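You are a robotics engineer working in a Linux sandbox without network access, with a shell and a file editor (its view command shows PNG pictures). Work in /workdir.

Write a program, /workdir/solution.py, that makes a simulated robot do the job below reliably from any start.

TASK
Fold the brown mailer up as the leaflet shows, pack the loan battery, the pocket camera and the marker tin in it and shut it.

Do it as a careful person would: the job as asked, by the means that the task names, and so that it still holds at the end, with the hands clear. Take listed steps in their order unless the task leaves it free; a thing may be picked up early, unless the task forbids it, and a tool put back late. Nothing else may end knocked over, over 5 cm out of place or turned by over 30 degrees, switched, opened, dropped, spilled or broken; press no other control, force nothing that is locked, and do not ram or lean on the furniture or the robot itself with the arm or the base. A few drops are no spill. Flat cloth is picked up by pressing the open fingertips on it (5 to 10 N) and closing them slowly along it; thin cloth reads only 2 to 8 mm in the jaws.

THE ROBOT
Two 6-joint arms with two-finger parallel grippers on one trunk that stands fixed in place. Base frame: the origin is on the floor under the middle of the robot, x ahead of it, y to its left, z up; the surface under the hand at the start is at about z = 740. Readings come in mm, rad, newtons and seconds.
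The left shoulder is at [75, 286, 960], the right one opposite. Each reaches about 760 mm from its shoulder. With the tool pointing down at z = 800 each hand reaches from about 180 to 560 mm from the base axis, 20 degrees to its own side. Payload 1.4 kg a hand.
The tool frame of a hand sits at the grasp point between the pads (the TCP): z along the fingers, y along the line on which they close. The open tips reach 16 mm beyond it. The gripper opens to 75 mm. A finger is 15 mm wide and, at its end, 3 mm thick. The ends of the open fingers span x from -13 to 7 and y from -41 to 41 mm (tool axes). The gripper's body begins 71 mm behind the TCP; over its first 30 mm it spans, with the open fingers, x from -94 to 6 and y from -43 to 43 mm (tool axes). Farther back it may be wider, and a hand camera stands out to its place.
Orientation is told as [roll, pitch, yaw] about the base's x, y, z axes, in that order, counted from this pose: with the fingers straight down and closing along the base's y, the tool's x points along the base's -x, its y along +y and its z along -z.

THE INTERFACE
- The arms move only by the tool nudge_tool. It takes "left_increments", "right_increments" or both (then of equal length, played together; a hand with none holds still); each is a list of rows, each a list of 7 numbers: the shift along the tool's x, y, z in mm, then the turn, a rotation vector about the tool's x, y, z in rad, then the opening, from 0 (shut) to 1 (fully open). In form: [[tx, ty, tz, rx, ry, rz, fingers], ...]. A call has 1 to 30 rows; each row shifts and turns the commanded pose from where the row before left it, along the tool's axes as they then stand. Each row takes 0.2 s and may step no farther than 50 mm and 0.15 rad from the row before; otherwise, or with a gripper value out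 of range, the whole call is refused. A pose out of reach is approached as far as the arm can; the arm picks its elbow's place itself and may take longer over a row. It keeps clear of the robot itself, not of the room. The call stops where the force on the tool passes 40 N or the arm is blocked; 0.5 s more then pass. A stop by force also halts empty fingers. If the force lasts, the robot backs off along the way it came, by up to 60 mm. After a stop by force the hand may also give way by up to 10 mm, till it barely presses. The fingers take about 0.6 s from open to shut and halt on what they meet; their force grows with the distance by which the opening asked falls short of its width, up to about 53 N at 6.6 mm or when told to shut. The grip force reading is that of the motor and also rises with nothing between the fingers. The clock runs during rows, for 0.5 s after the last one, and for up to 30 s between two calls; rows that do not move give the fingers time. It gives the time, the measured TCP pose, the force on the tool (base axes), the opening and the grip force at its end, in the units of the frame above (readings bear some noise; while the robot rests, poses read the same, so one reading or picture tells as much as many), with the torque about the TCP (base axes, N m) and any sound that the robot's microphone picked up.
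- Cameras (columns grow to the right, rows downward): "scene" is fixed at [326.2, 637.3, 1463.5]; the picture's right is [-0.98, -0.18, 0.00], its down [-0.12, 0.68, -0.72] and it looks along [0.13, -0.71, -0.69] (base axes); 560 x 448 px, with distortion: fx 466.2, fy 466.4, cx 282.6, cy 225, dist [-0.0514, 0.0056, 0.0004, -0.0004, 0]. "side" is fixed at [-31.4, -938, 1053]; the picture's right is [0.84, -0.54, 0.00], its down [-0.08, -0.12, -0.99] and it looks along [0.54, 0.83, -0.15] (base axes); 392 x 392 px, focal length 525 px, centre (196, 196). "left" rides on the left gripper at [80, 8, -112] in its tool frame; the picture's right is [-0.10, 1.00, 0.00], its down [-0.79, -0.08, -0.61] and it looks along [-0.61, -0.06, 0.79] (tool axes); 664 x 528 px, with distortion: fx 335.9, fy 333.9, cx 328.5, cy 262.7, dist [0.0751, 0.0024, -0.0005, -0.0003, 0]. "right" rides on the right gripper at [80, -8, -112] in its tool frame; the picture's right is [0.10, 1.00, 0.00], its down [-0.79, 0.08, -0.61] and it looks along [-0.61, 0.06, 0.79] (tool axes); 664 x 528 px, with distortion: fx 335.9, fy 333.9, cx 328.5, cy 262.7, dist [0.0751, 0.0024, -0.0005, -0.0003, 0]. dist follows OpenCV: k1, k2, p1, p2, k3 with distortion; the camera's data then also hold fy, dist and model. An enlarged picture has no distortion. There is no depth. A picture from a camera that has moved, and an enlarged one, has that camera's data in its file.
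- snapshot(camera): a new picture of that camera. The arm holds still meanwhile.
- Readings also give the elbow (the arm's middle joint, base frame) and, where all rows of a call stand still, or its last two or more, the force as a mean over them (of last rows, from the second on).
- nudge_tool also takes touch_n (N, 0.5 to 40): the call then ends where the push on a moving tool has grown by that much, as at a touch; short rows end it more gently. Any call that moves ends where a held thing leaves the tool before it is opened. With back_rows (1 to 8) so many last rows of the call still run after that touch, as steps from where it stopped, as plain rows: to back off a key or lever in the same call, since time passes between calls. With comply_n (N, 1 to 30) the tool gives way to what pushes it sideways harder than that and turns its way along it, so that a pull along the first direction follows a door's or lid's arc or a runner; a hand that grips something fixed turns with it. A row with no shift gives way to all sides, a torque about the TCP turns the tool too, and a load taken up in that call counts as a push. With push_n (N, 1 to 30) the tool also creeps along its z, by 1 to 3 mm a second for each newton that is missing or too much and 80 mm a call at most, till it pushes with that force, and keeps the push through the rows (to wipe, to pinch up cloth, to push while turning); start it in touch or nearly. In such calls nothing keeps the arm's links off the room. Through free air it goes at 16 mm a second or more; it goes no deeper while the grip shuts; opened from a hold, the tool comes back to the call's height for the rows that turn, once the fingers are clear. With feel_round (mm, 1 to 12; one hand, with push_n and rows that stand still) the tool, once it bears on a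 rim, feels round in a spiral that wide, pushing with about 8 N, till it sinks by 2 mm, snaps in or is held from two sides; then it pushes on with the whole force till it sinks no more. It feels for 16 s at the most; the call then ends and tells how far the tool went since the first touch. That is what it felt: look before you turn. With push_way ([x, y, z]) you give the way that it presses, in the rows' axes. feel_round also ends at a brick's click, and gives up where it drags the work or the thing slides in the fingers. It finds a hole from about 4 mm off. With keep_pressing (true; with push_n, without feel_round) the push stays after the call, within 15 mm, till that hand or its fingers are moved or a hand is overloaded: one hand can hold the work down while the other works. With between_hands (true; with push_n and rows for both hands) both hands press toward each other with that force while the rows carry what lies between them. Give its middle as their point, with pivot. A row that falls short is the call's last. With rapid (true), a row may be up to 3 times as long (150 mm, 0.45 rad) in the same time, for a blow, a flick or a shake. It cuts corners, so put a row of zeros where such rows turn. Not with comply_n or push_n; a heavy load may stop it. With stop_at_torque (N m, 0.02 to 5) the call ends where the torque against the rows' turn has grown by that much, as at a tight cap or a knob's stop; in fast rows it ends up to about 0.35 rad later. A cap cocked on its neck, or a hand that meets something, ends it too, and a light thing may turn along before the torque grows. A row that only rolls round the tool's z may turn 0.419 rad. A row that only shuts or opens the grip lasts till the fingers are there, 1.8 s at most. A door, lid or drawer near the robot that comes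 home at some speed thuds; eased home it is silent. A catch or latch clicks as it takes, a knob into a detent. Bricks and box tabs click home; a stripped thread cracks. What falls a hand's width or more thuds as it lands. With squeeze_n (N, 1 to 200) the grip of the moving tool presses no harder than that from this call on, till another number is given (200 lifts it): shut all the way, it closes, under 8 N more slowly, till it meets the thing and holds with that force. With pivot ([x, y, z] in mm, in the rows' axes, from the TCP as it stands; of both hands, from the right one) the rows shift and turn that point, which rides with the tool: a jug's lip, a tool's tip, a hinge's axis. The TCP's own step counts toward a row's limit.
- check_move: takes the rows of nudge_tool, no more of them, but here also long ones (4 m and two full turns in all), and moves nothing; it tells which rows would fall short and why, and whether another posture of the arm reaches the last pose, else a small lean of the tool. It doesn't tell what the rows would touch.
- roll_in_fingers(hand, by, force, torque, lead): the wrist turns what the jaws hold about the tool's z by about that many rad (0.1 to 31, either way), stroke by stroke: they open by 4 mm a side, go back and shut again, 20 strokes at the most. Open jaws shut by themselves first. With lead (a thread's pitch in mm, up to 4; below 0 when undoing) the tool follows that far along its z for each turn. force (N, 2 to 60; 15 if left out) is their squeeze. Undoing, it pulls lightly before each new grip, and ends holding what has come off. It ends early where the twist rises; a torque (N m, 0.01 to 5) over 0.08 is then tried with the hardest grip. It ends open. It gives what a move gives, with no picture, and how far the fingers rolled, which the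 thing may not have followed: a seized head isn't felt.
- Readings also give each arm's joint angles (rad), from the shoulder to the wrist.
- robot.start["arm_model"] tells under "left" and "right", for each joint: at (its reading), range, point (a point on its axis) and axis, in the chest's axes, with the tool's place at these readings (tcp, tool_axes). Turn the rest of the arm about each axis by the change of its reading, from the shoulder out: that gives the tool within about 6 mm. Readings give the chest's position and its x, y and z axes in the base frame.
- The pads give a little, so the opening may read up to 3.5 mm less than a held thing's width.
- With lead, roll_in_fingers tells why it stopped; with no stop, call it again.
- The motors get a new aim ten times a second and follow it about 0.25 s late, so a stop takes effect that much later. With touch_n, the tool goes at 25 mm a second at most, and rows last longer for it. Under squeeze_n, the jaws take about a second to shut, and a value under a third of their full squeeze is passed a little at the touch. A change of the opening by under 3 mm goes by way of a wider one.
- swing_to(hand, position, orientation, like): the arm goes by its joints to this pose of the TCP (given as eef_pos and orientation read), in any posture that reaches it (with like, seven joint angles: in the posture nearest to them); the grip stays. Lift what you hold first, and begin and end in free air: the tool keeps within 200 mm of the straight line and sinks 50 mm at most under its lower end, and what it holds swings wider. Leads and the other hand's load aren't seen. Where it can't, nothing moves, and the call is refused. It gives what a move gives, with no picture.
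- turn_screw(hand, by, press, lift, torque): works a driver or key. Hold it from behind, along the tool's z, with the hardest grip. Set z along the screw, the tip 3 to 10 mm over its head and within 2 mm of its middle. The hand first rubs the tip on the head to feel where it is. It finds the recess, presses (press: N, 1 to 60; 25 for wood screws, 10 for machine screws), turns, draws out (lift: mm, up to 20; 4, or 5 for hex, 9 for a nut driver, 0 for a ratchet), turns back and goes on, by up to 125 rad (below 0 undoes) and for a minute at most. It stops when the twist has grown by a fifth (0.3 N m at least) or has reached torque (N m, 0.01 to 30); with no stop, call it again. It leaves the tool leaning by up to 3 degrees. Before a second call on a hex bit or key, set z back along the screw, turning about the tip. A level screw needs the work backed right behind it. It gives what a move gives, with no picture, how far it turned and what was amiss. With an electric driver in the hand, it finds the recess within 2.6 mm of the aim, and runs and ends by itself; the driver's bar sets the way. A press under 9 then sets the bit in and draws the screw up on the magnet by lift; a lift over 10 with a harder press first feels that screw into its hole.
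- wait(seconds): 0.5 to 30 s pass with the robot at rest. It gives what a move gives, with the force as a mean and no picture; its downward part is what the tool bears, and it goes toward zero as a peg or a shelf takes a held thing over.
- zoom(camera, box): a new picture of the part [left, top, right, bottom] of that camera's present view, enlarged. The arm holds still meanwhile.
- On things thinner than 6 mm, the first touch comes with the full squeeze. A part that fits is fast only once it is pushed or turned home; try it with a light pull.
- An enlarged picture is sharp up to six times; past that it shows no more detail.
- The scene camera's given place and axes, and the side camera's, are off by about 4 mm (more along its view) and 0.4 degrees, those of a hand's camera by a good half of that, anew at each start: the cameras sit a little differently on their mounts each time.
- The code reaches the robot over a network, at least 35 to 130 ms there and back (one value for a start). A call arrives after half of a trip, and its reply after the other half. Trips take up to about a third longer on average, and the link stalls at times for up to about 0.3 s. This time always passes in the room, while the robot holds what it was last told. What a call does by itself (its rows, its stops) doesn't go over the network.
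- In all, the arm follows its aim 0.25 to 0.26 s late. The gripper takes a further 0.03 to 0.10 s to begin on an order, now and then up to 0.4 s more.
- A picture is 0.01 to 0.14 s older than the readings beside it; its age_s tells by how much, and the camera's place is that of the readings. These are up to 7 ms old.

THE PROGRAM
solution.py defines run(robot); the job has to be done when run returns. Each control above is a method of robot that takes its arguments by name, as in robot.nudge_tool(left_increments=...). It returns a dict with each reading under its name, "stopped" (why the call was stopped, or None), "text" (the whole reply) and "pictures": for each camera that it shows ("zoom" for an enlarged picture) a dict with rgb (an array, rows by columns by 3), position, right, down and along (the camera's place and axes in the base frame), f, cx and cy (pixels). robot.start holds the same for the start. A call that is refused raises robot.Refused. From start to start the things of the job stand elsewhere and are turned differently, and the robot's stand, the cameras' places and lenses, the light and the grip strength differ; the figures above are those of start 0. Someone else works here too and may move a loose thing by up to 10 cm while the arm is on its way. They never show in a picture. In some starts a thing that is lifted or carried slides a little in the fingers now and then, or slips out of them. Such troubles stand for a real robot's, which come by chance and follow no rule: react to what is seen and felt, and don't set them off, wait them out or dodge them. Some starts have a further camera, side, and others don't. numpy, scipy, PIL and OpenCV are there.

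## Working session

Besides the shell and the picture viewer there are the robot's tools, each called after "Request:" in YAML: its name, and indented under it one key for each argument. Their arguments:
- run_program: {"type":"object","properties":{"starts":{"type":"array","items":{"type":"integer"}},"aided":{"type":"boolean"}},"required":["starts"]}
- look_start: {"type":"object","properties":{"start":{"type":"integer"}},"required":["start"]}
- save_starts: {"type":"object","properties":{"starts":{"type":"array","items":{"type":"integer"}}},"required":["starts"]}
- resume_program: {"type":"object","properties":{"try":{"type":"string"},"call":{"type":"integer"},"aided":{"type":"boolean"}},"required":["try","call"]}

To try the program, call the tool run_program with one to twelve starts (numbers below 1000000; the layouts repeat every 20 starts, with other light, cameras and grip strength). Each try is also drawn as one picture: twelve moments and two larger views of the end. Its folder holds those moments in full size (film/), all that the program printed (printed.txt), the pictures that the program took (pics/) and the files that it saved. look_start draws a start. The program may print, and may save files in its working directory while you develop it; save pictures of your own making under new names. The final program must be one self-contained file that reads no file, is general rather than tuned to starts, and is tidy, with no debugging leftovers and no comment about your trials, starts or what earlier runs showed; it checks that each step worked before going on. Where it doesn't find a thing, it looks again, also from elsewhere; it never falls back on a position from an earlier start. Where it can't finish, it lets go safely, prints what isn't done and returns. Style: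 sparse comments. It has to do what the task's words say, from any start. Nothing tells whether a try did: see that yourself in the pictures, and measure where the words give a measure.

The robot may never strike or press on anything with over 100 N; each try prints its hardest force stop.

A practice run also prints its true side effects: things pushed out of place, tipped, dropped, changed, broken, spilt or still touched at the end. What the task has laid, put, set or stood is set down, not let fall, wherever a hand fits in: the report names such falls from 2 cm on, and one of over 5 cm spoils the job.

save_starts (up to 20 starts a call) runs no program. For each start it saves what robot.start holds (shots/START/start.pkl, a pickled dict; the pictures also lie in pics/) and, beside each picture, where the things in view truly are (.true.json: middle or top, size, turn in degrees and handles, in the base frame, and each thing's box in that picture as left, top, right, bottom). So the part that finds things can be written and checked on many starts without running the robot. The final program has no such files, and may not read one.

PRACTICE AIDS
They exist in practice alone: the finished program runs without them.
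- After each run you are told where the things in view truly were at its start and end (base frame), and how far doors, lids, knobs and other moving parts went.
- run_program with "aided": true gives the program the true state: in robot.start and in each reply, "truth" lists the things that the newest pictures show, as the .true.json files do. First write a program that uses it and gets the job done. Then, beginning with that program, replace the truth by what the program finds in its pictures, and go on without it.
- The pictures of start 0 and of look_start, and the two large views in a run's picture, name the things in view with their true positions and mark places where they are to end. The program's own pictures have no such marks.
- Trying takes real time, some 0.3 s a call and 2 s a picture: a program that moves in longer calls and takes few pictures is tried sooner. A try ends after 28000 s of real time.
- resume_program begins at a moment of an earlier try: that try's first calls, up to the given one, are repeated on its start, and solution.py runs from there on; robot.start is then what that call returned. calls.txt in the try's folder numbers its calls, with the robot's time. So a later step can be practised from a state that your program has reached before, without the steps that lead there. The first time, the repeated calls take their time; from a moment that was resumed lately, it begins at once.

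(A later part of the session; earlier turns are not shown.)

```bash
cd /workdir/dev; wc -l [a-k]_*.py devtools.py x11.py; cat x11.py; cat devtools.py
```

```text
   154 a_kin.py
    77 b_model.py
   167 c_vision.py
   247 d_rig.py
    77 e_setup.py
   182 f_track.py
   252 g_bench.py
   422 h_items.py
   357 i_fold.py
   110 j_shut.py
   134 k_job.py
   134 devtools.py
     6 x11.py
  2319 total
def run(robot):
    def job():
        spy=fresh(robot); rig=Rig(spy); b=Bench(rig,survey(rig)); anchor(b)
        s,second=prepare(b); b.lead,b.second=s,second; save(b,'prepared'); show(b,'prepared')
        fold_and_pack(b,s,second)
    guarded(job)
import pickle, time, os, copy, glob
np.set_printoptions(precision=1,suppress=True,linewidth=200)
DRY=False; SHOW=True; HELP=False
_print=print
def print(*a,**k):
    if '/runs/' not in os.getcwd(): return _print(*a,**k)
    with open('notes.txt','a') as o: _print(*a,file=o)
    if str(a[0]).startswith(('END','FAILED')): _print(*a)
class Spy:
    """dev wrapper: counts calls, logs pictures and replies"""
    def __init__(s,robot,n=0):
        s.r=robot; s.start=robot.start; s.Refused=robot.Refused; s.n=n; s.tag=''; s.truth={}; s.note(robot.start); s.k=0; s.t=0
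    def note(s,r):
        for t in r.get('truth') or []: s.truth[t['name']]=dict(t,n=s.n)
    def __getattr__(s,k):
        def f(**a):
            r=getattr(s.r,k)(**a); s.n+=1; s.note(r); s.t=r.get('time',s.t)
            with open('calls.pk','ab') as o: pickle.dump((s.n,k,a,{x:y for x,y in r.items() if x not in('pictures','truth')}),o)
            for c,p in r.get('pictures',{}).items():
                p=dict(p,rgb=cv2.imencode('.jpg',p['rgb'],[cv2.IMWRITE_JPEG_QUALITY,97,cv2.IMWRITE_JPEG_SAMPLING_FACTOR,cv2.IMWRITE_JPEG_SAMPLING_FACTOR_444])[1])
                with open('log.pk','ab') as o: pickle.dump(dict(cam=a.get('camera',c),pic=p,tag=f'{s.n} {s.tag}',truth=r.get('truth'),n=s.n),o)
                s.k+=1
            if r.get('heard'): print('   HEARD',s.n,r['heard'])
            for l in r.get('text','').split('\n'):
                if 'out of reach' in l: print('   SHORT',s.n,l[:200])
            return r
        return f
SPY=[None]
def note(*a):
    if not DRY: print('  ',SPY[0].n if SPY[0] else '',*a)
_look=Rig.look
def look(self,*a):
    v=_look(self,*a); v.n=self.robot.n; v.camera=a[0]
    with open('views.pk','ab') as o: pickle.dump((v.n,v.place,self.gains[a[0]]),o)
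    return v
Rig.look=look
def freeze(o):
    if type(o).__name__ in ('Arm','Table'): return ('@',type(o).__name__,freeze(o.__dict__))
    if type(o).__name__ in ('Rig','Spy'): return ('@@',)
    if isinstance(o,dict): return {k:freeze(v) for k,v in o.items() if k!='pictures'}
    if isinstance(o,(list,tuple)): return type(o)(freeze(v) for v in o)
    return o
def thaw(o,rig):
    if isinstance(o,tuple) and len(o) and isinstance(o[0],str) and o[0]=='@':
        c=globals()[o[1]]; x=c.__new__(c); x.__dict__.update(thaw(o[2],rig)); return x
    if isinstance(o,tuple) and len(o) and isinstance(o[0],str) and o[0]=='@@': return rig
    if isinstance(o,dict): return {k:thaw(v,rig) for k,v in o.items()}
    if isinstance(o,(list,tuple)): return type(o)(thaw(v,rig) for v in o)
    return o
def rundir(r):
    r=str(r).split('s'); return sorted(glob.glob(f'/workdir/runs/{int(r[0]):03d}_start'+(r[1] if r[1:] else '*')))[0]
def save(b,name=''):
    if DRY: return
    rig=b.rig; pickle.dump((rig.robot.n,freeze(rig.__dict__),freeze({k:v for k,v in b.__dict__.items() if k!='rig'}),rig.robot.truth),open(f'ck_{rig.robot.n}.pkl','wb'))
    if name: print('CK',name,rig.robot.n,'t',rig.reply['time'])
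def resume(robot,run,call):
    n,d,more,*truth=pickle.load(open(f'{rundir(run)}/ck_{call}.pkl','rb')); rig=Rig.__new__(Rig); rig.__dict__.update(thaw(d,rig)); rig.robot=SPY[0]=Spy(robot,n)
    if truth: rig.robot.truth=truth[0]
    b=Bench(rig,None); b.__dict__.update(thaw(more,rig)); return b
TN={'base':'','front':'front wall','back':'back wall','lid':'lid','tuck':'tuck flap'}
for _m,_s in(('+','right'),('-','left')):
    for _a,_b in (('front ear','front ear'),('back ear','back ear'),('outer','outer wall'),('top','wall top'),('inner','inner wall'),('wing','lid wing')): TN[_a+_m]=_s+' '+_b
TITEM={'battery':'loan battery','camera':'pocket camera','tin':'marker tin'}
def tangles(spy,age=10**6):
    return {k:spy.truth['brown mailer '+n]['now'] for k,n in TN.items() if n and 'brown mailer '+n in spy.truth and spy.truth['brown mailer '+n]['n']>=spy.n-age}
def tplace(spy,name='brown mailer'):
    t=spy.truth[name]; return planar(*t['centre'][:2],np.radians(t['yaw']))
def short(k): return k.replace('front ear','fe').replace('back ear','be').replace('outer','o').replace('inner','i').replace('top','t').replace('wing','w').replace('front','F').replace('back','B')
LAST={}
def changed(a):
    s=' '.join(f'{short(k)}={v:.0f}' for k,v in a.items() if abs(v-LAST.get(k,0))>1.5)
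    LAST.update({k:v for k,v in a.items() if abs(v-LAST.get(k,0))>1.5}); return s
def show(b,tag,cam='scene'):
    if DRY or not SHOW: return
    rig=b.rig; spy=rig.robot; spy.tag=str(tag)
    if cam=='scene': rig.look('scene',apply(b.place,[0,30,40]),230)
    else: rig.look(cam)
    spy.tag=''; t=spy.truth.get('brown mailer'); pos=''
    if t and t['n']==spy.n and hasattr(b,'off'):
        d=difference(inv(b.place)@b.off@tplace(spy)); pos=f"| {d[0]:.0f},{d[1]:.0f},{np.degrees(d[5]):.0f} tilt {t['tilt']}"
    print(f"   {spy.n} {tag}: ",changed(tangles(spy,0)),pos)
_track=track
def track(views,place,angles,ranges,locked):
    spy=SPY[0]; t0=time.process_time(); p,a,e=_track(views,place,angles,ranges,locked); b=BENCH[0]
    with open('tracks.pk','ab') as o: pickle.dump(dict(ns=[v.n for v in views],place=place,angles=angles,ranges=ranges,locked=list(locked),off=getattr(b,'off',None),truth=dict(spy.truth)),o)
    if 'brown mailer' not in spy.truth or not hasattr(b,'off'):
        print(f'  {spy.n} SEE',changed(a),np.r_[p[:2,3],np.degrees(yaw_of(p))]); return p,a,e
    T=b.off@tplace(spy); d=difference(inv(T)@p); ta=tangles(spy,len(views)); m=difference(inv(place)@T)
    def merged(x): return {k:(v+x.get('inner'+k[3:],0) if k[:3]=='top' else v) for k,v in x.items() if k[:5]!='inner' and k not in locked}
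    err={k:merged(a)[k]-v for k,v in merged({k:v for k,v in tangles(spy).items()}).items() if k in ta}
    bad=np.hypot(*d[:2])>4 or abs(d[5])>.035 or any(abs(x)>7 for x in err.values())
    print(f'  {spy.n} SEE',changed(ta),f'| moved {m[0]:.0f},{m[1]:.0f},{np.degrees(m[5]):.0f} | err {d[0]:.1f},{d[1]:.1f},{np.degrees(d[5]):.1f}',' '.join(f'{short(k)}:{x:+.0f}' for k,x in err.items() if abs(x)>2.5),f'{time.process_time()-t0:.1f}s t={spy.t:.0f}','TRACKBAD' if bad else '')
    if bad and HELP: return T,{**a,**{k:v for k,v in ta.items() if k not in locked}},e
    return p,a,e
BENCH=[None]
_init=Bench.__init__
def init(self,*a): _init(self,*a); BENCH[0]=self
Bench.__init__=init
_inspect=Bench.inspect
def inspect(self,*a,**k):
    if DRY:
        for s in HAND:
            if s not in self.holds: self.watch(s)
        return
    _inspect(self,*a,**k); save(self)
Bench.inspect=inspect
def anchor(b):
    if 'brown mailer' in SPY[0].truth: b.off=b.place@inv(tplace(SPY[0])); note('off',difference(b.off)*[1,1,1,57,57,57])
def fresh(robot):
    SPY[0]=Spy(robot); return SPY[0]

def tthing(name):
    spy=SPY[0]; b=BENCH[0]
    if TITEM[name] not in spy.truth: return None
    T=tplace(spy,TITEM[name])@(planar(0,0,-np.pi/2,0)@pose(p=[-9,0,0]) if name=='camera' else np.eye(4))
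    return getattr(b,'off',np.eye(4))@T
_find=find_thing
def find_thing(view,name,edge,near=None):
    f=_find(view,name,edge,near); T=tthing(name); spy=SPY[0]
    if T is None:
        if f is not None: print('  ',view.n,'FOUND',name,f[0][:2,3],round(f[1],2))
        return f
    uv=view.project(T[:3,3]); inview=(uv>25).all() and (uv<np.array(view.rgb.shape[1::-1])-25).all()
    if f is None:
        if inview: print('  ',view.n,'MISSED',name,view.camera,uv)
    else:
        d=difference(inv(T)@f[0]); a=np.degrees(d[5]); a={'tin':0,'battery':(a+90)%180-90,'camera':a}[name]
        print('  ',view.n,'FOUND',name,view.camera,d[:2],round(a),round(f[1],2),'ITEMBAD' if np.hypot(*d[:2])>6 or abs(a)>8 else '')
    return f
def guarded(f):
    import traceback
    try: f()
    except (Unfinished,Mishap) as e: print('FAILED',str(e)[:80],'<'.join(x.name for x in traceback.extract_tb(e.__traceback__)[::-1][:5]))
    print('END t',SPY[0].t,'calls',SPY[0].n,'cpu',round(time.process_time()))
```

```bash
cd /workdir/dev; cat i_fold.py
```

```text
# ---------------------------------------------------------------- folding

LID_ATTITUDE = (78, 76, -90)
FRONT_ATTITUDE = (45, 38, 45)
EAR_KEYS = {'front': ((-18, 25, 33, -80), (20, 28, 35, -80), (60, 55, 45, -80), (110, 75, 57, -90), (148, 80, 60, -90)),
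            'back': ((-18, 95, 48, -90), (45, 75, 50, -90), (100, 58, 57, -90), (148, 50, 58, -90))}
ROLL_FROM_RAISED = ((35, 15, 55), (50, 25, 48), (65, 32, 42), (80, 40, 35), (90, 50, 25), (90, 60, 10))
ROLL_FROM_FLAT = ((25, 0, 62), (37, 0, 56), (50, 0, 50), (65, 2, 43), (80, 5, 36), (90, 15, 30), (90, 30, 25), (90, 45, 18),
                  (90, 60, 10))


def rolled(angles, s):
    return angles['top' + MARK[s]] + angles['inner' + MARK[s]]


def hold_flap(bench, s, force=15):
    bench.hold(s, (135, 0), (55, 42, -45), 45, 0.0, force)


def straddle(bench, s):
    """Holds the box with the fingers wide apart, so that it cannot turn."""
    bench.hold(s, (100, 5), (0, 33, 0), 90, 0.92)


def catch_flap(bench, s, v, force):
    """Pushes on a side flap's edge and carries it up by friction, till the crease of the wall top gives."""
    def at(angle, radius):
        out, up = way(angle)
        return bench.tip(s, (95.7 + radius * out, v, radius * up), (0, 0, 0))

    def press(angle, along, lift=0.0):
        out, up = way(angle)
        return bench.push(s, -along * out - lift * up, 0, lift * out - along * up)
    bench.bring(s, at(0, 115), 0.0, 12)
    bench.go(s, -2 * UP, (at(0, 108.5), press(0, force, -2)), step=12)
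    bench.go(s, *[(at(a, r), press(a, f, 0.3)) for a, r, f in ((5, 107, force), (15, 105, force), (22, 103, 2.6), (30, 99, 2.3), (40, 93, 2))],
             step=4)
    bench.go(s, (at(25, 112), FREE), at(25, 135), step=10)
    bench.angles['top' + MARK[s]] = 15


def lift_flap(bench, s, *holder):
    tries = itertools.cycle(((22, 3.0), (5, 3.6), (30, 2.6), (-12, 4.0)))

    def act():
        bench.hold(-s, *holder)
        catch_flap(bench, s, *next(tries))
    bench.ensure('lift a side flap', lambda a: rolled(a, s) > 12, act, {'top' + MARK[s]: (0, 50)}, 12)


def pinch_flap(bench, s):
    """Takes hold of a raised side flap; returns the hand's pose."""
    T = bench.tip(s, (174, 0, 27), (90, 45, -90))
    bench.bring(s, T @ pose(p=[0, 0, -35]), 0.8, 10)
    bench.go(s, T, step=12)
    bench.pinch(s, 50)
    return T


def beside_lid(bench, s):
    bench.bring(s, bench.tip(s, (155, 152, 32), LID_ATTITUDE), 0.0, 25, 60)


def slip_under_lid(bench, s):
    bench.go(s, *[bench.tip(s, (u, v, 32), LID_ATTITUDE) for u, v in ((125, 168), (90, 175), (62, 175))], step=12)


def prop_up(bench, s):
    """One hand tilts the blank about its front edge, so that the other can slip its fingers under the lid."""
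    pinch = pinch_flap(bench, s)

    def tilted(angle, back=0.0, lift=0.0):
        turned = about(apply(bench.place, [0, -103, 0]), bench.place[:3, 0] * np.radians(angle)) @ pinch
        return shifted(turned, bench.push(s, 0, -back, lift))
    beside_lid(bench, -s)
    bench.go(s, tilted(29, 10, 10), step=8, turn=0.05)
    show(bench, 'lifted')
    slip_under_lid(bench, -s)
    bench.go(s, tilted(14, 10), tilted(8), step=6, turn=0.04)
    bench.go(s, 0.7, tilted(8) @ pose(p=[0, 0, -60]), step=12)
    show(bench, 'propped')


def under_lid(bench, s, crease, angle, force=0.0):
    """The pose and push with which the fingers turn the lid, and all up to the crease, about that crease."""
    if crease == 'front':
        return bench.behind(s, 'lid', {crease: angle}, (60, 155), LID_ATTITUDE, force, 'front')
    T, push = bench.behind(s, 'lid', {crease: angle}, (60, np.interp(angle, (60, 110), (158, 136))), LID_ATTITUDE, force)
    return shifted(T, max(0, TABLE + 32 - apply(T, TIP)[2]) * UP), push


def bend_by_lid(bench, s, crease, start, most, end, force, seconds):
    bench.go(s, *[under_lid(bench, s, crease, a, force) for a in range(start, most + 1, 4)], step=13)
    show(bench, crease + ' over')
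    bench.rig.wait(seconds)
    bench.go(s, *[under_lid(bench, s, crease, a) for a in np.linspace(most - 8, end, 10)], step=16)


def start_creases(bench, s):
    """Gives the front and the back crease a first bend, so that the walls stand off the table. The fingers stay under the lid."""
    lift_flap(bench, -s, (10, 22), (85, 50, -90))
    prop_up(bench, -s)
    if bench.angles['front'] < 15:
        bench.hold(-s, (-10, -71), (55, 34, 30))
        bend_by_lid(bench, s, 'front', 18, 80, 15, 0.5, 5)
        bench.angles['front'] = 33
    bench.hold(-s, *BASE_HOLD, 50)
    bend_by_lid(bench, s, 'back', 34, 82, 18, 0.9, 3)
    bench.angles.update({'back': 38, 'wing' + MARK[s]: 19})
    bench.holds[s] = 'lid'
    bench.shift(-s, 20, -15, 40)


def raise_back(bench, s):
    if s not in bench.holds and bench.angles['back'] < 30:
        start_creases(bench, s)
    hold_flap(bench, -s)
    if s not in bench.holds:
        beside_lid(bench, s)
        slip_under_lid(bench, s)
    bend_by_lid(bench, s, 'back', min(70, int(bench.angles['back'])), 160, 72, 0.9, 25)
    bench.angles['back'] = 88
    bench.shift(s, 120, 0, 0)


def swing(bench, s, panel, spot, keys, force=0.0, step=8):
    """Follows a panel round its crease with the shut fingers. Keys are (angle, heading, lean, twist)."""
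    keys = np.array(keys, float)
    ways = np.vstack([np.linspace(a, b, int(np.ceil(abs(b - a).max() / 8)) + 1)[1:] for a, b in zip(keys, keys[1:])])
    bench.go(s, *[bench.behind(s, panel, {**bench.angles, panel: angle}, spot, attitude, force) for angle, *attitude in ways], step=step)


def raise_front(bench, s, u=-72):
    """Takes the front wall up by its edge, then over by its face."""
    hold_flap(bench, -s, 21)
    start = min(bench.angles['front'], 62)
    points = apply(inv(bench.place) @ bench.tip(s, (u, 0, 0), FRONT_ATTITUDE), FINGERS)
    rise = min(17.0, 51.7 * way(start)[1] - 6)
    ahead = points[abs(points[:, 2] - rise) < 2, 1].max()

    def at(angle, radius, press=0.0, lift=0.0):
        out, up = way(angle)
        return (bench.tip(s, (u, -51 - radius * out - ahead, radius * up - rise), FRONT_ATTITUDE),
                bench.push(s, 0, press * out + lift * up, lift * out - press * up))
    bench.bring(s, at(start - 2, 68)[0], 0.0, 20)
    bench.go(s, at(start, 51.7, 1.2, 0.2), *[at(a, 51.7, 0.8, 1.2) for a in np.arange(start + 8, 71, 8)], step=6)
    swing(bench, s, 'front', (u, -103 + rise), ((70, *FRONT_ATTITUDE), (160, *FRONT_ATTITUDE)), 1.6)
    show(bench, 'front over')
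    bench.rig.wait(25)
    swing(bench, s, 'front', (u, -92), ((160, *FRONT_ATTITUDE), (70, *FRONT_ATTITUDE)), 0, 14)
    bench.angles['front'] = 88


def bend_wing(bench, s, goal):
    """Pinches a wing and turns it to an angle, from where it springs part of the way back."""
    name, lid = 'wing' + MARK[s], panel_frames(bench.angles)['lid']
    start = bench.angles[name]

    def at(angle, radius=13):
        out, up = way(angle)
        return bench.tip(s, apply(lid, [87.4 + radius * out, 150, CARD / 2 + radius * up]), (90 - angle, 66, 0), (-2, 0, 15.6))
    bench.bring(s, at(start, 58), 0.7, 10)
    bench.go(s, at(start), step=15)
    bench.pinch(s)
    bench.go(s, *[at(a) for a in np.linspace(start, goal, 8)])
    end = bench.angles[name] = start + 0.6 * (goal - start)
    bench.go(s, at(end), 0.25, at(end, 62))


def fold_ear(bench, s, wall):
    straddle(bench, -s)
    panel, keys = wall + ' ear' + MARK[s], EAR_KEYS[wall]
    spot = (129, 65 if wall == 'back' else -65)
    first = bench.behind(s, panel, {**bench.angles, panel: keys[0][0]}, spot, keys[0][1:])[0]
    bench.bring(s, shifted(first, bench.push(s, 45, 0, 8)), 0.0, 20, 70)
    bench.go(s, first, step=12)
    swing(bench, s, panel, spot, keys, 0.4)
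    show(bench, panel + ' over')
    bench.rig.wait(8)
    swing(bench, s, panel, spot, (keys[-1], keys[-2], (80, *keys[-2][1:])))
    bench.angles[panel] = 85
    bench.shift(s, 55, 0, 25)


def square_wall(bench, s, wall):
    """Pushes the front or the back wall upright."""
    straddle(bench, -s)
    panel, spot, attitude = ('front', (55, -92), FRONT_ATTITUDE) if wall == 'front' else ('lid', (55, 125), LID_ATTITUDE)
    first = bench.behind(s, panel, {wall: min(66, bench.angles[wall] - 12)}, spot, attitude)[0]
    aside = shifted(first, bench.push(s, 120, 0, 0) if wall == 'back' else 45 * UP)
    bench.bring(s, aside, 0.0, 0, 90)
    bench.go(s, first)
    bench.go(s, *[bench.behind(s, panel, {wall: a}, spot, attitude, f) for a, f in ((80, 0.4), (88, 1.0), (94, 1.6))], step=4)
    show(bench, wall + ' pushed')
    bench.rig.wait(4)
    bench.go(s, (first, FREE), aside, step=15)
    bench.angles[wall] = 86


def on_side(outer, turned, radius, off=0.0):
    """A point at some distance along the inner wall and off its outer face, and that face's normal."""
    F = panel_frames({'outer+': outer, 'top+': min(turned, 90), 'inner+': max(turned - 90, 0)})['inner+']
    return apply(F, [152.6 + radius, -8, CARD / 2 - off]), -F[:3, 2]


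def astride(outward):
    return 0, 35, 0, outward


BASE_HOLD = ((42, -3), (60, 35, 5))


def raise_side(bench, s):
    """Pinches the inner wall and pulls the outer wall up by it."""
    def at(outer, turned):
        return bench.tip(s, on_side(outer, turned, 32)[0], astride(90 - outer - turned))
    if bench.angles['outer' + MARK[s]] < 10:
        lift_flap(bench, s, *BASE_HOLD)
    bench.hold(-s, *BASE_HOLD)
    start = max(0, bench.angles['outer' + MARK[s]] - 5)
    bench.bring(s, at(start, 45 - start * 0.4) @ pose(p=[0, 0, -35]), 0.7, 10)
    bench.go(s, at(start, 45 - start * 0.4), step=12)
    bench.pinch(s)
    bench.go(s, *[at(a, 45 - a * 0.4) for a in np.linspace(start, 90, 10)], step=8)
    show(bench, 'raised')
    bench.go(s, at(70, 15), at(55, 20), step=10)
    bench.go(s, 0.5, at(55, 20) @ pose(p=[0, 0, -45]))
    bench.angles['outer' + MARK[s]] = 40


def rolling(bench, s, outer, turned, outward, spare=None, force=1.2):
    point, normal = on_side(outer, turned, 36, 1.5 if spare else 3.5)
    width = 0 if spare is None else max(0, (96.5 + spare - point[0]) / way(outward)[0])
    return (bench.tip(s, point, astride(outward), (0, width / 2 + 1.2, 15.6)), width / 75,
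            bench.push(s, *(-force * normal - [0.6, 0, 0])))


def roll_side(bench, s, keys):
    """The leading finger rolls the inner wall over, the other comes down outside; the jaws shut and draw the tab home."""
    rig, hand = bench.rig, HAND[s]
    bench.go(s, *[rolling(bench, s, *k) for k in keys], step=7)
    show(bench, 'over')
    bench.go(s, rolling(bench, s, 90, 62, 8, 18), step=7)
    bench.go(s, *[rolling(bench, s, 90, *k, 1.8) for k in ((75, 8, 19), (90, 7, 19), (105, 6, 17), (120, 5, 13), (133, 4, 9),
                                                           (146, 3, 6), (158, 2, 4))], step=6)
    show(bench, 'down', hand)
    shut, clicks = bench.tip(s, (93.5, -5, 19), astride(0)), rig.clicks
    rig.play({hand: rig.line(hand, (shut, 0.12, FREE), step=3) + [(shut, 0.0, FREE)] * 8}, squeeze_n=50)
    for pull in (0, 6, 10):
        if rig.width(hand) > 8:
            rig.play({hand: [(shut, 0.0, pull * UP)] * 8})
    show(bench, 'shut %.1f %s' % (rig.width(hand), bench.reached(s)), hand)
    rig.play({hand: [(shut, 0.0, -f * UP) for f in (0, 0, 0, 4, 8, 11, 14, 16, 18, 18)]}, squeeze_n=8)
    show(bench, 'drawn %.1f %s' % (rig.width(hand), bench.reached(s)), hand)
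    bench.go(s, (bench.tip(s, (93.5, -5, bench.reached(s)[2]), astride(0)), FREE), 0.25)
    bench.shift(s, 0, -12, 60)
    bench.angles.update({'outer' + MARK[s]: 80, 'top' + MARK[s]: 80, 'inner' + MARK[s]: 80})
    if rig.clicks > clicks:
        locked(bench, s)


def locked(bench, s):
    names = [name + MARK[s] for name in ('outer', 'top', 'inner', 'front ear', 'back ear')]
    bench.angles.update(dict.fromkeys(names, 90.0))
    bench.locked += names


def clamp(bench, s, v=-18, height=32, lean=46, press=8):
    """Holds the box by a finished side wall."""
    if bench.holds.get(s) != height:
        bench.bring(s, bench.tip(s, (93.5, v, height), (0, lean, 0)), 0.35, 72 - height)
        bench.rig.grasp(HAND[s], 25)
        bench.go(s, -press * UP)
        bench.holds[s] = height


def unclamp(bench, s):
    if s in bench.holds:
        bench.go(s, FREE, 0.3)
        bench.shift(s, 0, -12, 60)


def roll_raised_side(bench, s):
    bench.bring(s, shifted(rolling(bench, s, *ROLL_FROM_RAISED[0])[0], bench.push(s, 25, 0, -3)), 0.0, 25, 60)
    roll_side(bench, s, ROLL_FROM_RAISED)


def first_side(bench, s):
    outer = 'outer' + MARK[s]
    bench.ensure('raise the first side wall', lambda a: a[outer] > 28, lambda: raise_side(bench, s), side_ranges(s, 70, 60))
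    bench.hold(-s, *BASE_HOLD)
    roll_raised_side(bench, s)


def second_side(bench, s):
    """The other hand tilts the box by its finished wall, so that the fingers get under the flat flap."""
    clamp(bench, -s, -5, 16, 35, 16)
    if bench.angles['outer' + MARK[s]] > 35:
        return roll_raised_side(bench, s)
    flat, first = bench.rig[HAND[-s]].target, rolling(bench, s, 16, 0, 66)[0]
    bench.bring(s, shifted(first, bench.push(s, 50, 0, 0)), 0.0, 20, 80)
    bench.go(-s, FREE, about(apply(bench.place, [-96.5 * s, 0, 0]), -s * bench.place[:3, 1] * np.radians(13)) @ flat, turn=0.04)
    show(bench, 'tilted')
    bench.go(s, first, step=12)
    bench.go(-s, flat, -16 * UP, turn=0.04)
    show(bench, 'under')
    roll_side(bench, s, ROLL_FROM_FLAT)


def side_ranges(s, outer, turned):
    return {'outer' + MARK[s]: (0, outer), 'top' + MARK[s]: (0, turned)}


def fold_back(bench, s):
    wing = 'wing' + MARK[s]
    bench.ensure('start the front and back creases', lambda a: a['front'] > 14 and a['back'] > 22, lambda: start_creases(bench, s),
                 {'front': (0, 60), 'back': (0, 70), wing: (0, 50), 'top' + MARK[-s]: (0, 50)})
    bench.ensure('raise the back wall', lambda a: a['back'] > 78, lambda: raise_back(bench, s), {'back': (20, 110), wing: (0, 50)})


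def straighten_wing(bench, s):
    straddle(bench, -s)
    bend_wing(bench, s, -14)


def fold_front_and_ears(bench, s):
    wing = 'wing' + MARK[s]
    bench.ensure('raise the front wall', lambda a: a['front'] > 78, lambda: raise_front(bench, s), {'front': (0, 115)})
    bench.ensure('straighten the wing', lambda a: a[wing] < 9, lambda: straighten_wing(bench, s), {wing: (-25, 50)}, 2, False)
    for side in (s, -s):
        for wall in ('front', 'back'):
            ear = wall + ' ear' + MARK[side]
            bench.ensure(f'fold the {HAND[side]} {wall} ear', lambda a: a[ear] > 70, lambda: fold_ear(bench, side, wall),
                         {wall: (65, 105), ear: (0, 120)})
        if side == s:
            straddle(bench, s)
            bench.shift(-s, 0, -40, 70)
    for wall in ('front', 'back'):
        bench.ensure(f'square the {wall} wall', lambda a: a[wall] > 85, lambda: square_wall(bench, -s, wall), {wall: (65, 105)}, 2, False)
    bench.shift(s, 0, -40, 70)
    bench.inspect()


def fold_sides(bench, s):
    for side, act in ((-s, first_side), (s, second_side)):
        outer = 'outer' + MARK[side]
        bench.ensure(f'lock the {HAND[side]} side wall', lambda a: outer in bench.locked, lambda: act(bench, side),
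                     side_ranges(side, 95, 180), 5, False)
        if bench.angles[outer] < 82 or rolled(bench.angles, side) < 165:
            raise Unfinished(f'could not lock the {HAND[side]} side wall')
        locked(bench, side)
        if side == -s:
            bench.shift(s, 25, -8, 50)
            bench.shift(s, 65, -4, 30)
    unclamp(bench, -s)
```

```bash
cd /workdir/dev; cat k_job.py g_bench.py
```

```text
# ---------------------------------------------------------------- the job

SLOTS = {'battery': (-1, 50.5, 3), 'camera': (1, 52.5, 4), 'tin': (1, 2, 8)}


def slide_to(bench, goal, zones):
    """Clears the way and drags the mailer to the goal; it turns where it has room to."""
    for attempt in range(8):
        distance, angle = gap(bench.place, goal)
        if distance < 10 + attempt and angle < 0.05 + 0.008 * attempt:
            return
        stop = goal
        if angle > 0.7:
            middle = apply(goal, BLANK_MIDDLE)
            stop = shifted(goal, [min(0, bench.table.edge + 165 - middle[0]), 0, 0])
        swept = [(on_the_way(bench.place, stop, t), 1, BLANK_ZONES) for t in np.linspace(0, 1, 13)]
        clear_zones(bench, swept, zones)
        try:
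            drag(bench, stop, bench.table.edge)
        except Mishap as mishap:
            print('While trying to slide the mailer:', mishap)
            bench.let_go()
        bench.inspect()
    if gap(bench.place, goal)[0] > 25 or gap(bench.place, goal)[1] > 0.15:
        raise Unfinished('could not slide the mailer into place')


def realign(bench):
    """Brings the mailer back to where it is worked on: by a finished wall or a raised flap, or flat under the fingertips."""
    u, v, *_, yaw = difference(inv(bench.home) @ bench.place)
    walls = [s for s in HAND if 'outer' + MARK[s] in bench.locked]
    flaps = [s for s in HAND if 12 < rolled(bench.angles, s) < 50 and bench.angles['outer' + MARK[s]] < 20]
    if abs(u) < 30 and abs(v) < 20 and abs(yaw) < 0.14 or 12 < bench.angles['back'] < 55:
        return
    note('realign', round(u), round(v), round(yaw * 57))
    bench.let_go()
    if not walls and not flaps:
        return slide_to(bench, bench.home, []) if bench.angles['back'] < 55 else None
    s = min(walls or flaps, key=lambda s: distance_to(HAND[s], apply(bench.place, [150 * s, 0, 0])))
    bench.watch(-s)
    if walls:
        clamp(bench, s, press=0)
    else:
        pinch_flap(bench, s)
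    start = bench.rig[HAND[s]].target
    poses = [blend(bench.place, bench.home, t) @ inv(bench.place) @ start for t in (0.25, 0.5, 0.75, 1)]
    bench.go(s, 0.8 * unit(poses[-1][:3, 3] - start[:3, 3]), *poses, FREE, step=8, turn=0.04)
    bench.place = bench.home
    bench.let_go()
    bench.inspect()


def packed(bench, name):
    u, v, _ = np.abs(apply(inv(bench.place) @ bench.things[name], footprint(name))).max(0)
    return u < 92 and v < 54


def pack(bench, name):
    """Sets a thing down in its slot, with the hand leaning away from the lid and from the nearer side wall."""
    locate(bench, name)
    for _ in range(3):
        if not grasps(bench, name, bench.things[name], True):
            move_aside(bench, name, [(bench.place, 1, ((-170, 170, -90, 110),))])
            locate(bench, name)
    if not grasps(bench, name, bench.things[name], True):
        raise Mishap('it cannot be grasped')
    _, s, turn, lean = grasps(bench, name, bench.things[name], True)[0]
    side, u, v = SLOTS[name]
    v -= 9 * way(turn)[0] * (name == 'camera')
    place = bench.place @ planar(side * u, v, np.radians(90 - turn), CARD)
    carry(bench, name, (s, turn, lean), place, True, -4 * side * (u > 20))
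    bench.shift(s, 15, -25, 25)


def pack_all(bench):
    for name in THINGS:
        for _ in range(4):
            bench.inspect()
            try:
                pack(bench, name)
                show(bench, 'packed ' + name)
                break
            except Mishap as mishap:
                print('While trying to pack the ' + name + ':', mishap)
                bench.let_go()
            for s in HAND:
                go_round(bench, s)
        else:
            raise Unfinished('could not pack the ' + name)
    bench.inspect()


def set_up(bench):
    """Finds the mat and the things; returns the side that leads in folding, and where to fold the back and the rest."""
    rig = bench.rig
    views = [rig.look('scene')]
    for hand in HANDS:
        views += [view for x in (380, 600) for *_, view in take_views(rig, hand, vec(x, 240 * SIDE[hand], TABLE), ((340, 0, 0),))]
    table = bench.table = Table(views, bench.place)
    for name in THINGS:
        fits = [(fit, view) for view in views[1:] for fit in [find_thing(view, name, table.edge)] if fit is not None]
        if fits:
            bench.things[name] = max(fits, key=lambda x: x[0][1] - gap(x[0][0], x[1].place)[0] / 1500)[0][0]
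    for name in THINGS:
        if name not in bench.things:
            locate(bench, name)
    y = np.clip(table.middle / 4, -15, 25)
    first, second = (planar(x, y, -np.pi / 2) for x in (np.clip(405, table.edge + 100, table.edge + 150), max(405, table.edge + 72)))
    return 1 if table.middle < -30 else -1, first, second


def prepare(bench):
    s, first, second = set_up(bench)
    note('table', bench.table.edge, bench.table.right, bench.table.left, s, first[:2, 3])
    slide_to(bench, first, [(first, s, BACK_ZONES), (second, s, SIDE_ZONES)])
    clear_zones(bench, [(bench.place, s, BACK_ZONES)], [(second, s, SIDE_ZONES)])
    clear_zones(bench, [(bench.place, s, BACK_ZONES), (bench.place, s, SIDE_ZONES)][:1 + (gap(first, second)[0] < 15)])
    bench.place = resurvey(bench.rig, bench.place)
    bench.home = first
    anchor(bench)
    bench.inspect()
    return s, second


def fold_and_pack(bench, s, second):
    fold_back(bench, s)
    bench.home = second
    clear_zones(bench, [(second if gap(bench.place, second)[0] > 20 else bench.place, s, SIDE_ZONES)])
    fold_front_and_ears(bench, s)
    fold_sides(bench, s)
    pack_all(bench)
    shut(bench, s)


# ---------------------------------------------------------------- working at the mailer
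# Side s is +1 for the right hand, which works at +u, and -1 for the left. Moves are written for the right hand
# and mirrored for the left. An attitude is (heading, lean, twist) in degrees; heading 0 points along v, 90 along -u.

HAND = {1: 'right', -1: 'left'}


def way(angle):
    return vec(np.cos(np.radians(angle)), np.sin(np.radians(angle)))


def shut_fingers():
    """Points on the outside of the shut fingers, in the tool frame."""
    z = np.r_[15.6, 14, np.arange(12, -58, -2.0)]
    back = np.interp(-z, [-15.6, -12, 10, 40, 58], [-6, -10, -32, -62, -90])
    half = np.interp(-z, [-15.6, -12, 10, 40, 58], [2.4, 3.8, 7.7, 20, 30])
    return np.vstack([np.column_stack([6 + t * (back - 6), s * half, z]) for t in np.linspace(0, 1, 6) for s in (1, -1)])


FINGERS = shut_fingers()
PAD = vec(4, 0, 15.6)
MARK = {1: '+', -1: '-'}


class Bench:
    def __init__(self, rig, place):
        self.rig, self.place, self.home = rig, place, place
        self.angles = dict.fromkeys(NAMES[1:], 0.0)
        self.locked = []
        self.holds = {}
        self.things = {}

    def tip(self, s, point, attitude, contact=TIP):
        heading, lean, twist, outward = (*attitude, 0)[:4]
        R = self.place[:3, :3] @ rot([0, s * np.radians(outward), 0]) @ leaning(90 + s * heading, lean, s * twist)
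        return pose(R, apply(self.place, np.multiply(point, [s, 1, 1])) - R @ np.multiply(contact, [1, s, 1]))

    def behind(self, s, panel, angles, spot, attitude, force=0.0, fixed='base', face=-1):
        """The pose and push with which the shut fingers bear on a panel's outer face, their tip behind a spot of it."""
        frames = panel_frames(angles)
        F = self.place @ inv(frames[fixed]) @ frames[panel]
        T = self.tip(s, (0, 0, 0), attitude)
        T = shifted(T, apply(F, [s * spot[0], spot[1], CARD / 2]) - apply(T, TIP))
        points = apply(inv(F) @ T, FINGERS)
        depth = (-face * (points[inside(PANELS[panel][3], points), 2] - CARD / 2)).max() + CARD / 2
        return shifted(T, face * depth * F[:3, 2]), -face * force * F[:3, 2]

    def push(self, s, *force):
        return self.place[:3, :3] @ np.multiply(force, [s, 1, 1])

    def reached(self, s, contact=TIP):
        return apply(inv(self.place) @ self.rig[HAND[s]].pose, np.multiply(contact, [1, s, 1])) * [s, 1, 1]

    def go(self, s, *stops, **pace):
        self.rig.move(HAND[s], *stops, **pace)

    def bring(self, s, T, grip=None, above=30, clear=110):
        """Takes a hand over the top to a pose; it travels at the given height above the table at least."""
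        rig, hand = self.rig, HAND[s]
        grip = rig[hand].grip if grip is None else grip
        self.holds.pop(s, None)
        now, over = rig[hand].target, shifted(T, above * UP)
        up, down = raised(now, clear), raised(over, clear)
        path = rig.line(hand, FREE, up)
        if rig[hand].lost:
            rig.play({hand: path})
            rig.settle(hand)
            path = []
        rig.play({hand: path + rig.sweep(hand, down, grip, up) + [(X, grip, FREE) for X in between(down, over, 25)]})
        rig.settle(hand)
        if above:
            rig.move(hand, T, step=12)

    def shift(self, s, *by, **pace):
        self.holds.pop(s, None)
        self.go(s, FREE, shifted(self.rig[HAND[s]].target, self.push(s, *by)), **pace)

    def hold(self, s, spot, attitude, clear=110, grip=0.0, force=15):
        """Presses the card down with the fingertips."""
        if self.holds.get(s) != spot:
            self.bring(s, self.tip(s, (*spot, CARD + 1.0), attitude, PAD), grip, 15, clear)
            self.holds[s] = spot
        if self.rig[HAND[s]].push[2] != -force:
            self.go(s, -force * UP)
            note('hold', s, self.reached(s, PAD) - [*spot, CARD])

    def pinch(self, s, squeeze=40):
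        """Shuts the fingers on card."""
        width = self.rig.grasp(HAND[s], squeeze)
        show(self, 'pinched %.1f' % width)
        if width < 0.5:
            raise Mishap('the fingers missed the card')

    def watch(self, s, attitude=(62, 36, 0), distance=340):
        """Takes a hand out of the way, to where its camera has the mailer in view."""
        arm = self.rig[HAND[s]]
        R = leaning(s * attitude[0], *attitude[1:])
        T = pose(R, np.clip(self.place[:3, 3], (370, -60, 0), (450, 60, TABLE)) + [10, 15 * s, 50]
                 - R @ (distance * unit([-0.36, 0, 1]) + arm.mount[:3, 3]))
        if gap(T, arm.target)[0] > 25:
            self.bring(s, T, 1.0, 0, 130)

    def park(self):
        self.holds = {}
        self.rig.play({hand: self.rig.sweep(hand, parked(hand)) for hand in HANDS})
        for hand in HANDS:
            self.rig.settle(hand)

    def let_go(self):
        """Draws both hands back along their fingers, opening them a little first if they pinch."""
        self.holds = {}
        for s, hand in HAND.items():
            arm = self.rig[hand]
            if self.reached(s)[2] < 230:
                grip = min(1.0, self.rig.width(hand) / 75 + 0.15) if self.rig.width(hand) > 0.5 else 0.0
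                try:
                    self.go(s, FREE, grip, shifted(arm.target @ pose(p=[0, 0, -55]), 15 * UP), step=12)
                except Mishap:
                    pass

    def inspect(self, ranges={}):
        """Measures the mailer anew; creases named in ranges may have come to lie anywhere in them."""
        free = [s for s in HAND if s not in self.holds]
        try:
            for s in sorted(free, key=lambda s: self.reached(s)[0]):
                self.watch(s)
        except Mishap:
            self.let_go()
            self.park()
        views = [self.rig.look('scene', apply(self.place, [0, 30, 40]), 230)] + [self.rig.look(HAND[s]) for s in free]
        ranges = {name: ranges[name] for name in ranges if name not in self.locked}
        self.place, self.angles, errors = track(views, self.place, self.angles, ranges, self.locked)

    def ensure(self, what, done, act, ranges, tries=3, needed=True):
        """Acts till the measured crease angles say that it is done."""
        for _ in range(tries):
            if done(self.angles):
                return
            note('STEP', what)
            try:
                realign(self)
                act()
            except Mishap as mishap:
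                print('While trying to ' + what + ':', mishap)
                self.let_go()
            self.inspect(ranges)
        if needed and not done(self.angles):
            raise Unfinished('could not ' + what)


def raised(T, height):
    return shifted(T, max(0, TABLE + height - T[2, 3]) * UP)


def between(A, B, step):
    n = int(np.ceil(gap(A, B)[0] / step))
    return [blend(A, B, (i + 1) / n) for i in range(n)]


def heading_to(hand, p):
    return np.degrees(np.arctan2(p[1] - 300 * SIDE[hand], p[0] - 60))


def distance_to(hand, p):
    return np.hypot(p[0] - 60, p[1] - 300 * SIDE[hand])


# ---------------------------------------------------------------- sliding the blank

BLANK_MIDDLE = vec(0, 50, 0)
DRAG_SPOTS = [vec(s * u, v, CARD) for s in (1, -1) for u, v in ((178, 0), (122, 0), (60, -77), (115, -72), (115, 75), (105, 165), (50, 222))]


def on_the_way(start, goal, t):
    """The blank's pose part of the way to a goal, turning about its middle."""
    a, b = apply(start, BLANK_MIDDLE), apply(goal, BLANK_MIDDLE)
    yaw = yaw_of(start) + t * wrap(yaw_of(goal) - yaw_of(start))
    return planar(*(a + t * (b - a))[:2], yaw) @ pose(p=-BLANK_MIDDLE)


def drag_lean(hand, p):
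    return np.interp(distance_to(hand, p), (240, 330, 455, 575), (-12, 0, 0, 38))


def drag_pose(hand, p):
    R = leaning(heading_to(hand, p), drag_lean(hand, p))
    return pose(R, p - R @ PAD)


def drag_room(left, right, edge):
    """How much room two pressing fingertips have to spare, in mm."""
    spare = [left[1] - right[1] - 130, np.linalg.norm(left - right) - 220]
    for hand, p in zip(HANDS, (left, right)):
        ahead, aside = way(heading_to(hand, p))
        camera = p[0] - way(drag_lean(hand, p)) @ (106, 155) * ahead - 24 * abs(aside)
        spare += [p[0] - edge - 25, 575 - distance_to(hand, p), distance_to(hand, p) - 235, p[0] - 235, camera - 172]
    return min(spare)


def outward_room(hand, track):
    """Fingers that lean ever farther while they push outward dig in; so far out they may only come nearer."""
    far = distance_to(hand, np.transpose(track))
    return np.where(far - np.minimum.accumulate(far) > 12, 460 - far, np.inf)


def plan_drag(start, goal, edge):
    """The two spots that carry the blank farthest toward the goal, and the share of the way."""
    shares, best = np.linspace(0, 1, 21), (0, 0, None)
    tracks = [[apply(on_the_way(start, goal, t), spot) for t in shares] for spot in DRAG_SPOTS]
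    for a, left in zip(DRAG_SPOTS, tracks):
        for b, right in zip(DRAG_SPOTS, tracks):
            room = [drag_room(p, q, edge) for p, q in zip(left, right)]
            room = np.minimum.accumulate(np.minimum(room, np.minimum(outward_room('left', left), outward_room('right', right))))
            if room[0] > 0:
                last = (room > 0).sum() - 1
                best = max(best, (shares[last], min(room[last], 40) + np.linalg.norm(a - b) / 5, (a, b)), key=lambda x: x[:2])
    return best[2], best[0]


def drag(bench, goal, edge, press=4.5, friction=0.75):
    """Presses two fingertips on the blank and slides it toward the goal; they slip a little, so they aim beyond it."""
    rig, start = bench.rig, bench.place
    goal = on_the_way(start, goal, 1.08)
    spots, share = plan_drag(start, goal, edge)
    if not share:
        raise Unfinished('the blank cannot be reached with both hands')

    def tracks(count):
        return np.array([[apply(on_the_way(start, goal, t), spot) for t in np.linspace(0, share, count)] for spot in spots])
    points = tracks(int(np.linalg.norm(np.diff(tracks(41), axis=1), axis=2).sum(1).max() / 14) + 3)
    steps = np.diff(points, axis=1)
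    pushes = steps / np.maximum(np.linalg.norm(steps, axis=2), 2)[..., None] * friction * press - press * UP
    first = {hand: drag_pose(hand, p) for hand, p in zip(HANDS, points[:, 0])}
    bench.park()
    rig.play({hand: rig.sweep(hand, shifted(first[hand], 70 * UP), 0.0) for hand in HANDS})
    rig.play({hand: rig.line(hand, shifted(first[hand], 15 * UP), first[hand], -press * UP, step=14) for hand in HANDS})
    try:
        for i in range(0, steps.shape[1], 10):
            rig.play({hand: [(drag_pose(hand, p), 0.0, f) for p, f in zip(P[i + 1:i + 11], F[i:i + 10])]
                      for hand, P, F in zip(HANDS, points, pushes)})
            if max(gap(rig[hand].pose, rig[hand].target)[0] for hand in HANDS) > 25:
                break
    finally:
        ends = np.array([apply(rig[hand].pose, PAD) for hand in HANDS])
        done = np.linalg.norm(points - ends[:, None], axis=2).sum(0).argmin() / steps.shape[1]
        bench.place = on_the_way(start, goal, 0.9 * share * done)
        note('drag', spots, share, done, ends - points[:, -1])
    lifted = {hand: shifted(drag_pose(hand, vec(*p[:2], TABLE)), 70 * UP) for hand, p in zip(HANDS, ends)}
    rig.play({hand: rig.line(hand, (shifted(lifted[hand], -66 * UP), FREE), lifted[hand]) for hand in HANDS})
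    bench.park()
```

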